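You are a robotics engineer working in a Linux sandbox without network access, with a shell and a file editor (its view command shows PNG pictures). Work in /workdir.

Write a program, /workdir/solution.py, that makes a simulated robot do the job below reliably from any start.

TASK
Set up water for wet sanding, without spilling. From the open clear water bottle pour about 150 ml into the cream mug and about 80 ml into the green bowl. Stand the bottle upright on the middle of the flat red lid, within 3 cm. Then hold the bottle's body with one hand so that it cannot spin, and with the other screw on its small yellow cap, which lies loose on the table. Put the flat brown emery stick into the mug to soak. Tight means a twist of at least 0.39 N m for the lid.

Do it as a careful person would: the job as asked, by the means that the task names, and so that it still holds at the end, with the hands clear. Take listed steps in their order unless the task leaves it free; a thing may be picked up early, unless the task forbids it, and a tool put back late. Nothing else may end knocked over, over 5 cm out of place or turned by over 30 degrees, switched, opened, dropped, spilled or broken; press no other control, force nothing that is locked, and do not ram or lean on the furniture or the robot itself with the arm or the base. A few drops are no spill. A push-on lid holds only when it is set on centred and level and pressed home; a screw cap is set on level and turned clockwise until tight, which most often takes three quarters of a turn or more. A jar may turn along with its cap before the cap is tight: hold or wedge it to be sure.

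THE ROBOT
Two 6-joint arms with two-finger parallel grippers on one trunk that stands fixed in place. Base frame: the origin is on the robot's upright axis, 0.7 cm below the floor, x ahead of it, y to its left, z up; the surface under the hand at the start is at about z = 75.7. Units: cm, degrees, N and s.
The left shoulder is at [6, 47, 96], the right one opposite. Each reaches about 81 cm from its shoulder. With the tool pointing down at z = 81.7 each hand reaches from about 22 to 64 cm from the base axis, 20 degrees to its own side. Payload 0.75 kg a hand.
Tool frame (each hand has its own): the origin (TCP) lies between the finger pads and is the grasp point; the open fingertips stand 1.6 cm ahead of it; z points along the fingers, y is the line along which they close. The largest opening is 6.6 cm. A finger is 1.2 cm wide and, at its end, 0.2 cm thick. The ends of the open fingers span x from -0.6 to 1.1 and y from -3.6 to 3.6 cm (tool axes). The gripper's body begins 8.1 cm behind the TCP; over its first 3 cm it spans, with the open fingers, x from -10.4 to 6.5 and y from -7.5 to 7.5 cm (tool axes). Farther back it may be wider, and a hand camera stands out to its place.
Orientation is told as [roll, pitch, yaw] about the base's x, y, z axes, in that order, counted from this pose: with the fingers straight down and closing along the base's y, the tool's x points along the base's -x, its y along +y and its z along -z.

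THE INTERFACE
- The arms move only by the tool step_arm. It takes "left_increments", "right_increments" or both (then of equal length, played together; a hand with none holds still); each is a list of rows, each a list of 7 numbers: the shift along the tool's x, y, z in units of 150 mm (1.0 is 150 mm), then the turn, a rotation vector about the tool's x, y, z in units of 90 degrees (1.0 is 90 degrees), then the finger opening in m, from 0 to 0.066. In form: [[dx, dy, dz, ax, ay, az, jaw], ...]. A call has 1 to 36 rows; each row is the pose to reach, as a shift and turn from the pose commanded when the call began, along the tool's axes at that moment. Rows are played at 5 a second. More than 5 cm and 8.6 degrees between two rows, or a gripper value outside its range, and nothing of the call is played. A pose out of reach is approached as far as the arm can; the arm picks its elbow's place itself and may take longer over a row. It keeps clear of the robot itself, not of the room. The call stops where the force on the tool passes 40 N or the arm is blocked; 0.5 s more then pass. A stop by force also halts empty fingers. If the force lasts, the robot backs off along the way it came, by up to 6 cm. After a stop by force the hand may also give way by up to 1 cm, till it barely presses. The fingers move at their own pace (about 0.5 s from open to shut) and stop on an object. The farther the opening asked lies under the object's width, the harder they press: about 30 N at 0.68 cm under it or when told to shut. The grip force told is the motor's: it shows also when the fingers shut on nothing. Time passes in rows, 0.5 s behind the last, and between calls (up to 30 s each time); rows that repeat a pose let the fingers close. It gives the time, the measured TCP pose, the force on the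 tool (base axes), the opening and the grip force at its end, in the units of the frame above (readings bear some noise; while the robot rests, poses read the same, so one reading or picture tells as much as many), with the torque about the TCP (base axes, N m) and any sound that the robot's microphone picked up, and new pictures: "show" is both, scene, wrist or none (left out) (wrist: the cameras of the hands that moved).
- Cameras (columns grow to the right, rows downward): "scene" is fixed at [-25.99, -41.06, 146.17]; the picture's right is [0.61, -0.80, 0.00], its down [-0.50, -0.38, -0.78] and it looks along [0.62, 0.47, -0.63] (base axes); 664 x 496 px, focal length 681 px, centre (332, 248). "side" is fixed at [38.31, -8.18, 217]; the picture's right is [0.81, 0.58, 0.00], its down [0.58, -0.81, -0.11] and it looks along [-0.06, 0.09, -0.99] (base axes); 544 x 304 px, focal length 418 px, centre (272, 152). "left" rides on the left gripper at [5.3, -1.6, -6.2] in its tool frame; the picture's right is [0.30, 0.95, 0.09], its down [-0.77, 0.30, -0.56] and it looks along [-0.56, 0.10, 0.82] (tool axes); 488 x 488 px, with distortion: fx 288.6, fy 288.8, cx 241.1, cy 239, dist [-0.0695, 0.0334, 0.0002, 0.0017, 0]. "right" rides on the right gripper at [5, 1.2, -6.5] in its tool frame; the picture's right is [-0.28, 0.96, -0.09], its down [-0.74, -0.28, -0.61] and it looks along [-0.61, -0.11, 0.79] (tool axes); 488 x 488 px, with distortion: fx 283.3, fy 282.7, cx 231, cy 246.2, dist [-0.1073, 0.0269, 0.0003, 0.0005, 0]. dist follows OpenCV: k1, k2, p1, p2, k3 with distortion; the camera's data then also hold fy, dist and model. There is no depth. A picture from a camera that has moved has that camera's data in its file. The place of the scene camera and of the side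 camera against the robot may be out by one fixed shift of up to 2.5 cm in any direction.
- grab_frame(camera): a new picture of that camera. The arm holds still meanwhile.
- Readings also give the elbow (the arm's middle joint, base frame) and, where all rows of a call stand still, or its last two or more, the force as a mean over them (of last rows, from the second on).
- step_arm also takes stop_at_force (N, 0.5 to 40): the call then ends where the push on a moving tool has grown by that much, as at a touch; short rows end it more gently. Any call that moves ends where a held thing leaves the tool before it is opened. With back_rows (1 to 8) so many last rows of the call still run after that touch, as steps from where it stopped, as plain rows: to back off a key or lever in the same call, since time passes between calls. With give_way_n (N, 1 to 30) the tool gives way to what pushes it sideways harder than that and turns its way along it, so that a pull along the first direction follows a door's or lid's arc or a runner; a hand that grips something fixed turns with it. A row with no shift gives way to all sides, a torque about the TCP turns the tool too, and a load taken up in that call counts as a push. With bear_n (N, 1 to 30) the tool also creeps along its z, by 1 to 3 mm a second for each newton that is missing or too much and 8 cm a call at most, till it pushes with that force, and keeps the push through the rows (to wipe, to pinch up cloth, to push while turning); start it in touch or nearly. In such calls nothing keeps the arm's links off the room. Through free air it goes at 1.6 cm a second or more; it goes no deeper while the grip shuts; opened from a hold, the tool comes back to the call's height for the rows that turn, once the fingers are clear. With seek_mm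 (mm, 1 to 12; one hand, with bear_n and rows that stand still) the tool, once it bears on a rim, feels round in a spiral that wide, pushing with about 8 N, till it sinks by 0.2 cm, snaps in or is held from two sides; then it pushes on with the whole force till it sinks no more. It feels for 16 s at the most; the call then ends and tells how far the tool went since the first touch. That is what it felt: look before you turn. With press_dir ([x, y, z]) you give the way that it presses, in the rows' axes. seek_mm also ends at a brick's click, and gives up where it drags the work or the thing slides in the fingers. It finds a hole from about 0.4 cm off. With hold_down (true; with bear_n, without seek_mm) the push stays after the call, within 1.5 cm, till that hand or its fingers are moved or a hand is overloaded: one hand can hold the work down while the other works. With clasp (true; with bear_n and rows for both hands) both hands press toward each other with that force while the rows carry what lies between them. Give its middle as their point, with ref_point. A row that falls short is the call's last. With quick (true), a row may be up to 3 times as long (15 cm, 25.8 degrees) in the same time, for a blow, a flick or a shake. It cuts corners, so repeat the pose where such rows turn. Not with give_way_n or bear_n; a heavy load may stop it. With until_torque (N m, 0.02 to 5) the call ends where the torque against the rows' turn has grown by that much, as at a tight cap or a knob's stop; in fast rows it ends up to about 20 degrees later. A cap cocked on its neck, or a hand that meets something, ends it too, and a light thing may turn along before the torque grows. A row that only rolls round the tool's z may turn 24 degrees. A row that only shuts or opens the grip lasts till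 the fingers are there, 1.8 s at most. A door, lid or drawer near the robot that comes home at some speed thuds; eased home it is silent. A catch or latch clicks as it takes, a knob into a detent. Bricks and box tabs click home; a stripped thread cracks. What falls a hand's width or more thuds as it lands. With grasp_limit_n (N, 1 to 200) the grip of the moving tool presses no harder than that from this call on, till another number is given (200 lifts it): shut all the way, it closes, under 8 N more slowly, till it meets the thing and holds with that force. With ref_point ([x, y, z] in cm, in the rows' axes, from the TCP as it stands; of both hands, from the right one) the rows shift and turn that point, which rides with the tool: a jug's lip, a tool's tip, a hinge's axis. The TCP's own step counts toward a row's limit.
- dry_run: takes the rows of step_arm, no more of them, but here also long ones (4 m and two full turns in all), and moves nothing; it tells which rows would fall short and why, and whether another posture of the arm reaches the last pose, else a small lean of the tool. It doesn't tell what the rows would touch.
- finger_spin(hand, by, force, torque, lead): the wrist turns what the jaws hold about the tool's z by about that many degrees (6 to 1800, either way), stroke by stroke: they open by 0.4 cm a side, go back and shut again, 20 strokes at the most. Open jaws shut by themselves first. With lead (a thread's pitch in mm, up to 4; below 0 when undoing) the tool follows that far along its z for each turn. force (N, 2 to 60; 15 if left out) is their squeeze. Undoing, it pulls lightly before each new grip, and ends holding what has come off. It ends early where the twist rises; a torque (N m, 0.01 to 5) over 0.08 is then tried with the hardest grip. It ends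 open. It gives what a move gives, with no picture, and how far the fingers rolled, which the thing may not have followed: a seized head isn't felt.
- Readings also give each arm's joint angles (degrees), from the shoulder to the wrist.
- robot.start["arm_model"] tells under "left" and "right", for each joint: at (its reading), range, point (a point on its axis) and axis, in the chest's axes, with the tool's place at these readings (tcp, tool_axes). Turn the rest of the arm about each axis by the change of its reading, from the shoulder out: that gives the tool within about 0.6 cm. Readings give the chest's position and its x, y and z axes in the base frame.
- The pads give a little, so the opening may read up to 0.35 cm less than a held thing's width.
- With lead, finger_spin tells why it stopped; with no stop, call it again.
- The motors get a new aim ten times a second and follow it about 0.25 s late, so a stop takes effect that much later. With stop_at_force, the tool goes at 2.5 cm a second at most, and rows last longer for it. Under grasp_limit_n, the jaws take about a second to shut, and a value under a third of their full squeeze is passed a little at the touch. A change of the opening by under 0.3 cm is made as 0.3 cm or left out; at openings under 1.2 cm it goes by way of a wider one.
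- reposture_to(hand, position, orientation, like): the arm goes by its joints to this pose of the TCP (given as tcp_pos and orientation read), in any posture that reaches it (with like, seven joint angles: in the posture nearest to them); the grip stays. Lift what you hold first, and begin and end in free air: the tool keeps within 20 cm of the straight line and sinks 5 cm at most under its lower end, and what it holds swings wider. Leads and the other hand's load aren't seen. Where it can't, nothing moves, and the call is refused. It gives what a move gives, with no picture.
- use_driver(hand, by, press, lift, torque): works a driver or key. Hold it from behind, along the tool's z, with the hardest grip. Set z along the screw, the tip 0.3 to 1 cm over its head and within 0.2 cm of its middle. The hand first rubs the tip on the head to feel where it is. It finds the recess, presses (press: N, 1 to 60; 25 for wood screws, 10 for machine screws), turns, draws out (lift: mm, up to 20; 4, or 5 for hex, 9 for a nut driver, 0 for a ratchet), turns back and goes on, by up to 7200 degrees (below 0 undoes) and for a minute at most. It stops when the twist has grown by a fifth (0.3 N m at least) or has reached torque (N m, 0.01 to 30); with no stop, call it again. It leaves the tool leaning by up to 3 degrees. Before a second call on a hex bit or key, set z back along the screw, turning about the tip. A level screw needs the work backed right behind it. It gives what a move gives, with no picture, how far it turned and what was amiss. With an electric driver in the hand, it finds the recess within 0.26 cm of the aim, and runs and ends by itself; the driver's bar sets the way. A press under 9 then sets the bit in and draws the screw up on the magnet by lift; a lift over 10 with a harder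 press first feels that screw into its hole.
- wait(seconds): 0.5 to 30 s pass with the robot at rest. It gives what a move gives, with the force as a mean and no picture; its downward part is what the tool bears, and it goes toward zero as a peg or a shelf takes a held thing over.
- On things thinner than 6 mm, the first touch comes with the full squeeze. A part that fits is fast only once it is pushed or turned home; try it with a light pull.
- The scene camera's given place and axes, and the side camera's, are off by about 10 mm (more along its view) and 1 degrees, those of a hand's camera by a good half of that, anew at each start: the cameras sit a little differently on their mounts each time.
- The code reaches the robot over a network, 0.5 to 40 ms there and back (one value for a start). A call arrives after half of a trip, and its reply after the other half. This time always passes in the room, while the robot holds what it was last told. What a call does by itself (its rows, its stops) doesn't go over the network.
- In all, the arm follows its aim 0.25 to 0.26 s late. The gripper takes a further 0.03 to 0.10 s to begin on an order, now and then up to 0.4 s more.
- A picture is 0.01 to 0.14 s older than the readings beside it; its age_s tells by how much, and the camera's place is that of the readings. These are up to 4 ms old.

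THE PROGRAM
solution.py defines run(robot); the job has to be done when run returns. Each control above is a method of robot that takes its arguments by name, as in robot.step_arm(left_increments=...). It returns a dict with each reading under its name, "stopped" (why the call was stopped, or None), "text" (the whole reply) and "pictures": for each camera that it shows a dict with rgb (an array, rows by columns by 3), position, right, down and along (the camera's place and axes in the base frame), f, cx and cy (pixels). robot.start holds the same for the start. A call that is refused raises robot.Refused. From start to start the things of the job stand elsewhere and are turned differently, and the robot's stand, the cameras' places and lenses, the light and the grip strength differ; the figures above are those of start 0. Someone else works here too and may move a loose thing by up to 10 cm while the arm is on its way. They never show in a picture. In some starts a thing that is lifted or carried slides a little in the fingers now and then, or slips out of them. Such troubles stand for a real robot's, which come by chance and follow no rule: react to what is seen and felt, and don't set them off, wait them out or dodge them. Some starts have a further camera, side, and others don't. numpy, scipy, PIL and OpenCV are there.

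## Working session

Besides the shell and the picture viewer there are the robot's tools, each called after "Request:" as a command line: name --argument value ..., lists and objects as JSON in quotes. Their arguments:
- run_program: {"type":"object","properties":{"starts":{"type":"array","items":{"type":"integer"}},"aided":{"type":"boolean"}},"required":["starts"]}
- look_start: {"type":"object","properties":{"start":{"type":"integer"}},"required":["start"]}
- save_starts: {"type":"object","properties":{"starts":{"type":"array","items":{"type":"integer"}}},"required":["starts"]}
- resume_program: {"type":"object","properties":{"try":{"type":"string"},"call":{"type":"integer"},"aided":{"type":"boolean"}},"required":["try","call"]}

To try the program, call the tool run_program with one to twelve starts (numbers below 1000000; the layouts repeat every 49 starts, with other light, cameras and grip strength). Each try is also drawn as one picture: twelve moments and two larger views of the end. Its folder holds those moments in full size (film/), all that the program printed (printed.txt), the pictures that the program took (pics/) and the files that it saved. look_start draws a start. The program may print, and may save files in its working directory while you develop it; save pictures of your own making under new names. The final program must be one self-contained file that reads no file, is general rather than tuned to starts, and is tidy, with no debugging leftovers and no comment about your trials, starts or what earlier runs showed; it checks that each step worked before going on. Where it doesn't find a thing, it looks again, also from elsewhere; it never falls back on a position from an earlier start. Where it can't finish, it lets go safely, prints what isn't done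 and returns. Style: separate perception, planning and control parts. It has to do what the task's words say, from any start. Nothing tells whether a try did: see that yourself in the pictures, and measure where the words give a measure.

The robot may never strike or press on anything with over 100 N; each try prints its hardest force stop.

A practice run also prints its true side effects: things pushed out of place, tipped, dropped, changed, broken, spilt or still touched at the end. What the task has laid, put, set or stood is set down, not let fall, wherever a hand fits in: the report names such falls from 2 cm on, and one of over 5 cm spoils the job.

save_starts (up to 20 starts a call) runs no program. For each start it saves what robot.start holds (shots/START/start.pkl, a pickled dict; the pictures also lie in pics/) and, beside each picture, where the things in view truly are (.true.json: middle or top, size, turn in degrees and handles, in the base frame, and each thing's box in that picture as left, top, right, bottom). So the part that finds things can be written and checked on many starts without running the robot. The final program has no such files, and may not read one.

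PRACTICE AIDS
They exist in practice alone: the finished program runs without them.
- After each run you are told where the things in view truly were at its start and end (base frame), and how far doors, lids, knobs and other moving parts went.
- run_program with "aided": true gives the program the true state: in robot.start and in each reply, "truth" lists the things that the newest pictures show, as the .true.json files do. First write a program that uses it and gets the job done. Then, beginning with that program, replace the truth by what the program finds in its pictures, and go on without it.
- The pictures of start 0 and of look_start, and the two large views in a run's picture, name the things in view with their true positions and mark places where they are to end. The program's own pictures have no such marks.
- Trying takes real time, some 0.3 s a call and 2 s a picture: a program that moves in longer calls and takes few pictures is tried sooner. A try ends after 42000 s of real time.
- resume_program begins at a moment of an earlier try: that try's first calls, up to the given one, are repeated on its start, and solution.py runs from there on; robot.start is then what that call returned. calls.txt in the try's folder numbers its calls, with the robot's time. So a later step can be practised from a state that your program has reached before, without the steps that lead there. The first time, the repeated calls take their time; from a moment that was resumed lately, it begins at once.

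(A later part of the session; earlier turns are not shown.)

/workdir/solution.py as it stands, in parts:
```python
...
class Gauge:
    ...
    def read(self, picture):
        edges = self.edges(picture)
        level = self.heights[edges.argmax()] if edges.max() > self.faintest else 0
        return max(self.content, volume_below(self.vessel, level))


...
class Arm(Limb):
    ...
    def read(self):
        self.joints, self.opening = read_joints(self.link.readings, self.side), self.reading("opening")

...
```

View /tmp/e.png

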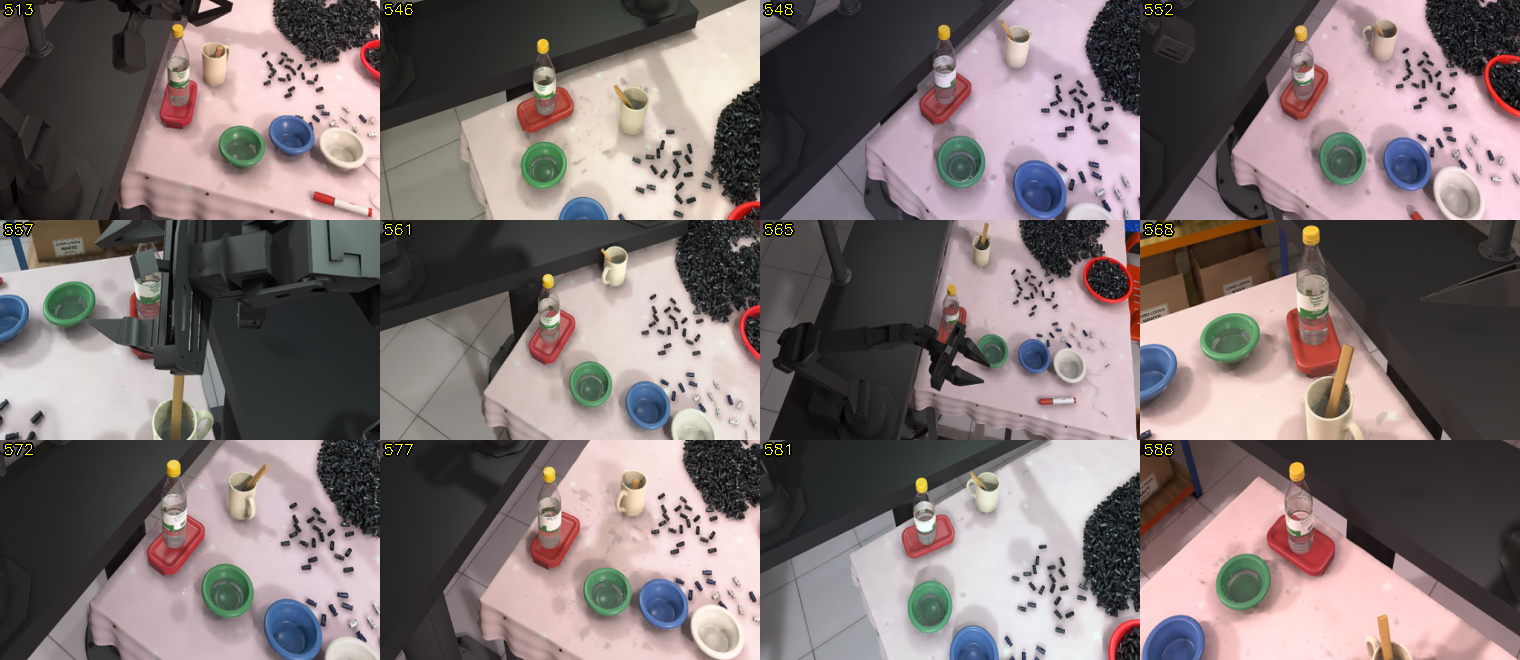

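View /tmp/m.png

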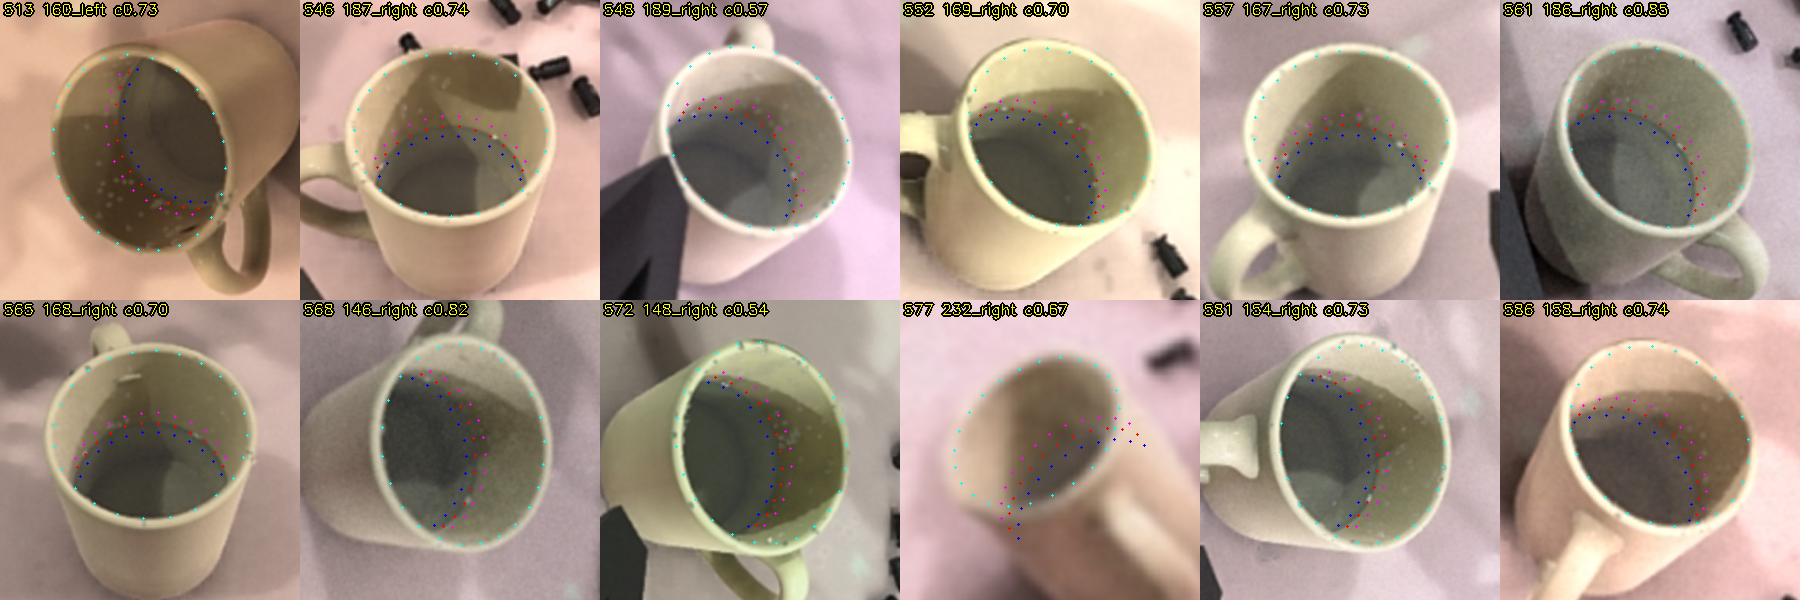

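View /tmp/b.png

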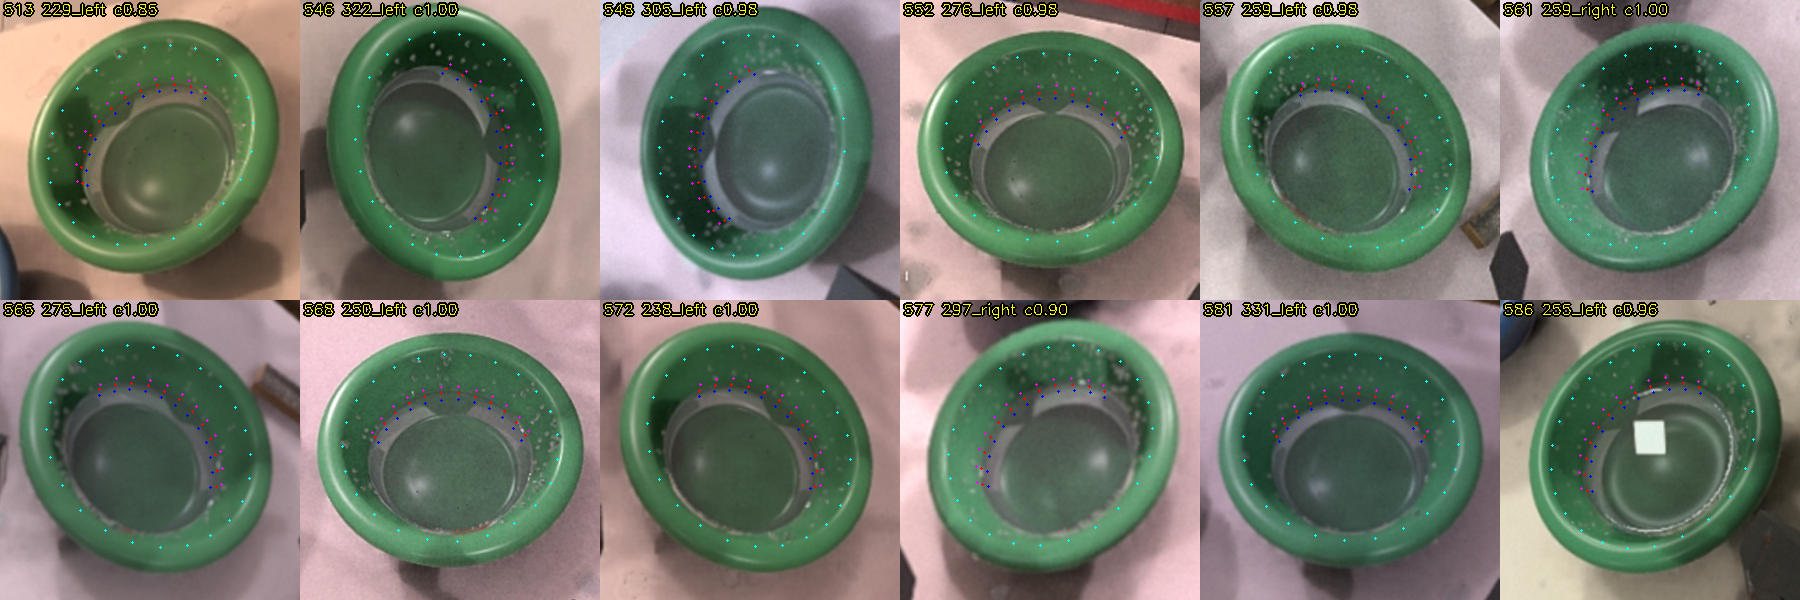

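```bash
cd /workdir; cmp solution.py runs/040_start586/solution.py && echo "same as last run"; python3 -c "import ast;ast.parse(open('solution.py').read());print('parses')"; sed -n 1,24p solution.py; grep -n -i -E "trial|start [0-9]|debug|todo|earlier run|np\.load|open\(" solution.py; grep -n "^# -----" solution.py | cut -c1-6,68-
```

```text
same as last run
parses
"""Sets up water for wet sanding with two arms.

Water is poured from the bottle into the mug and the bowl, the bottle is stood on the red lid and capped, and the emery
stick is put into the mug.

Perception fits the things' outlines to pictures, and from these finds their places and the robot's own errors.
Planning chooses grips, views, postures and clear routes. Control plays them and checks each step.
"""

import copy
import itertools
from collections import namedtuple
from contextlib import suppress
from functools import partial

import cv2
import numpy as np
from numpy.linalg import inv, norm
from scipy import ndimage
from scipy.sparse.csgraph import dijkstra
from scipy.spatial.transform import Rotation

# ---------------------------------------------------------------- the job and its things (cm, degrees, ml, N)

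23:# --- the job and its things (cm, degrees, ml, N)
48:# --- geometry
220:# --- perception: single pictures
577:# --- perception: water in a vessel
639:# --- perception: the world from many pictures
946:# --- planning: postures and routes
1162:#---- planning: grasps, views and the moves of each step
1413:#---- control: one arm
1565:#---- control: looking and handling
1804:#---- control: the steps of the job
```

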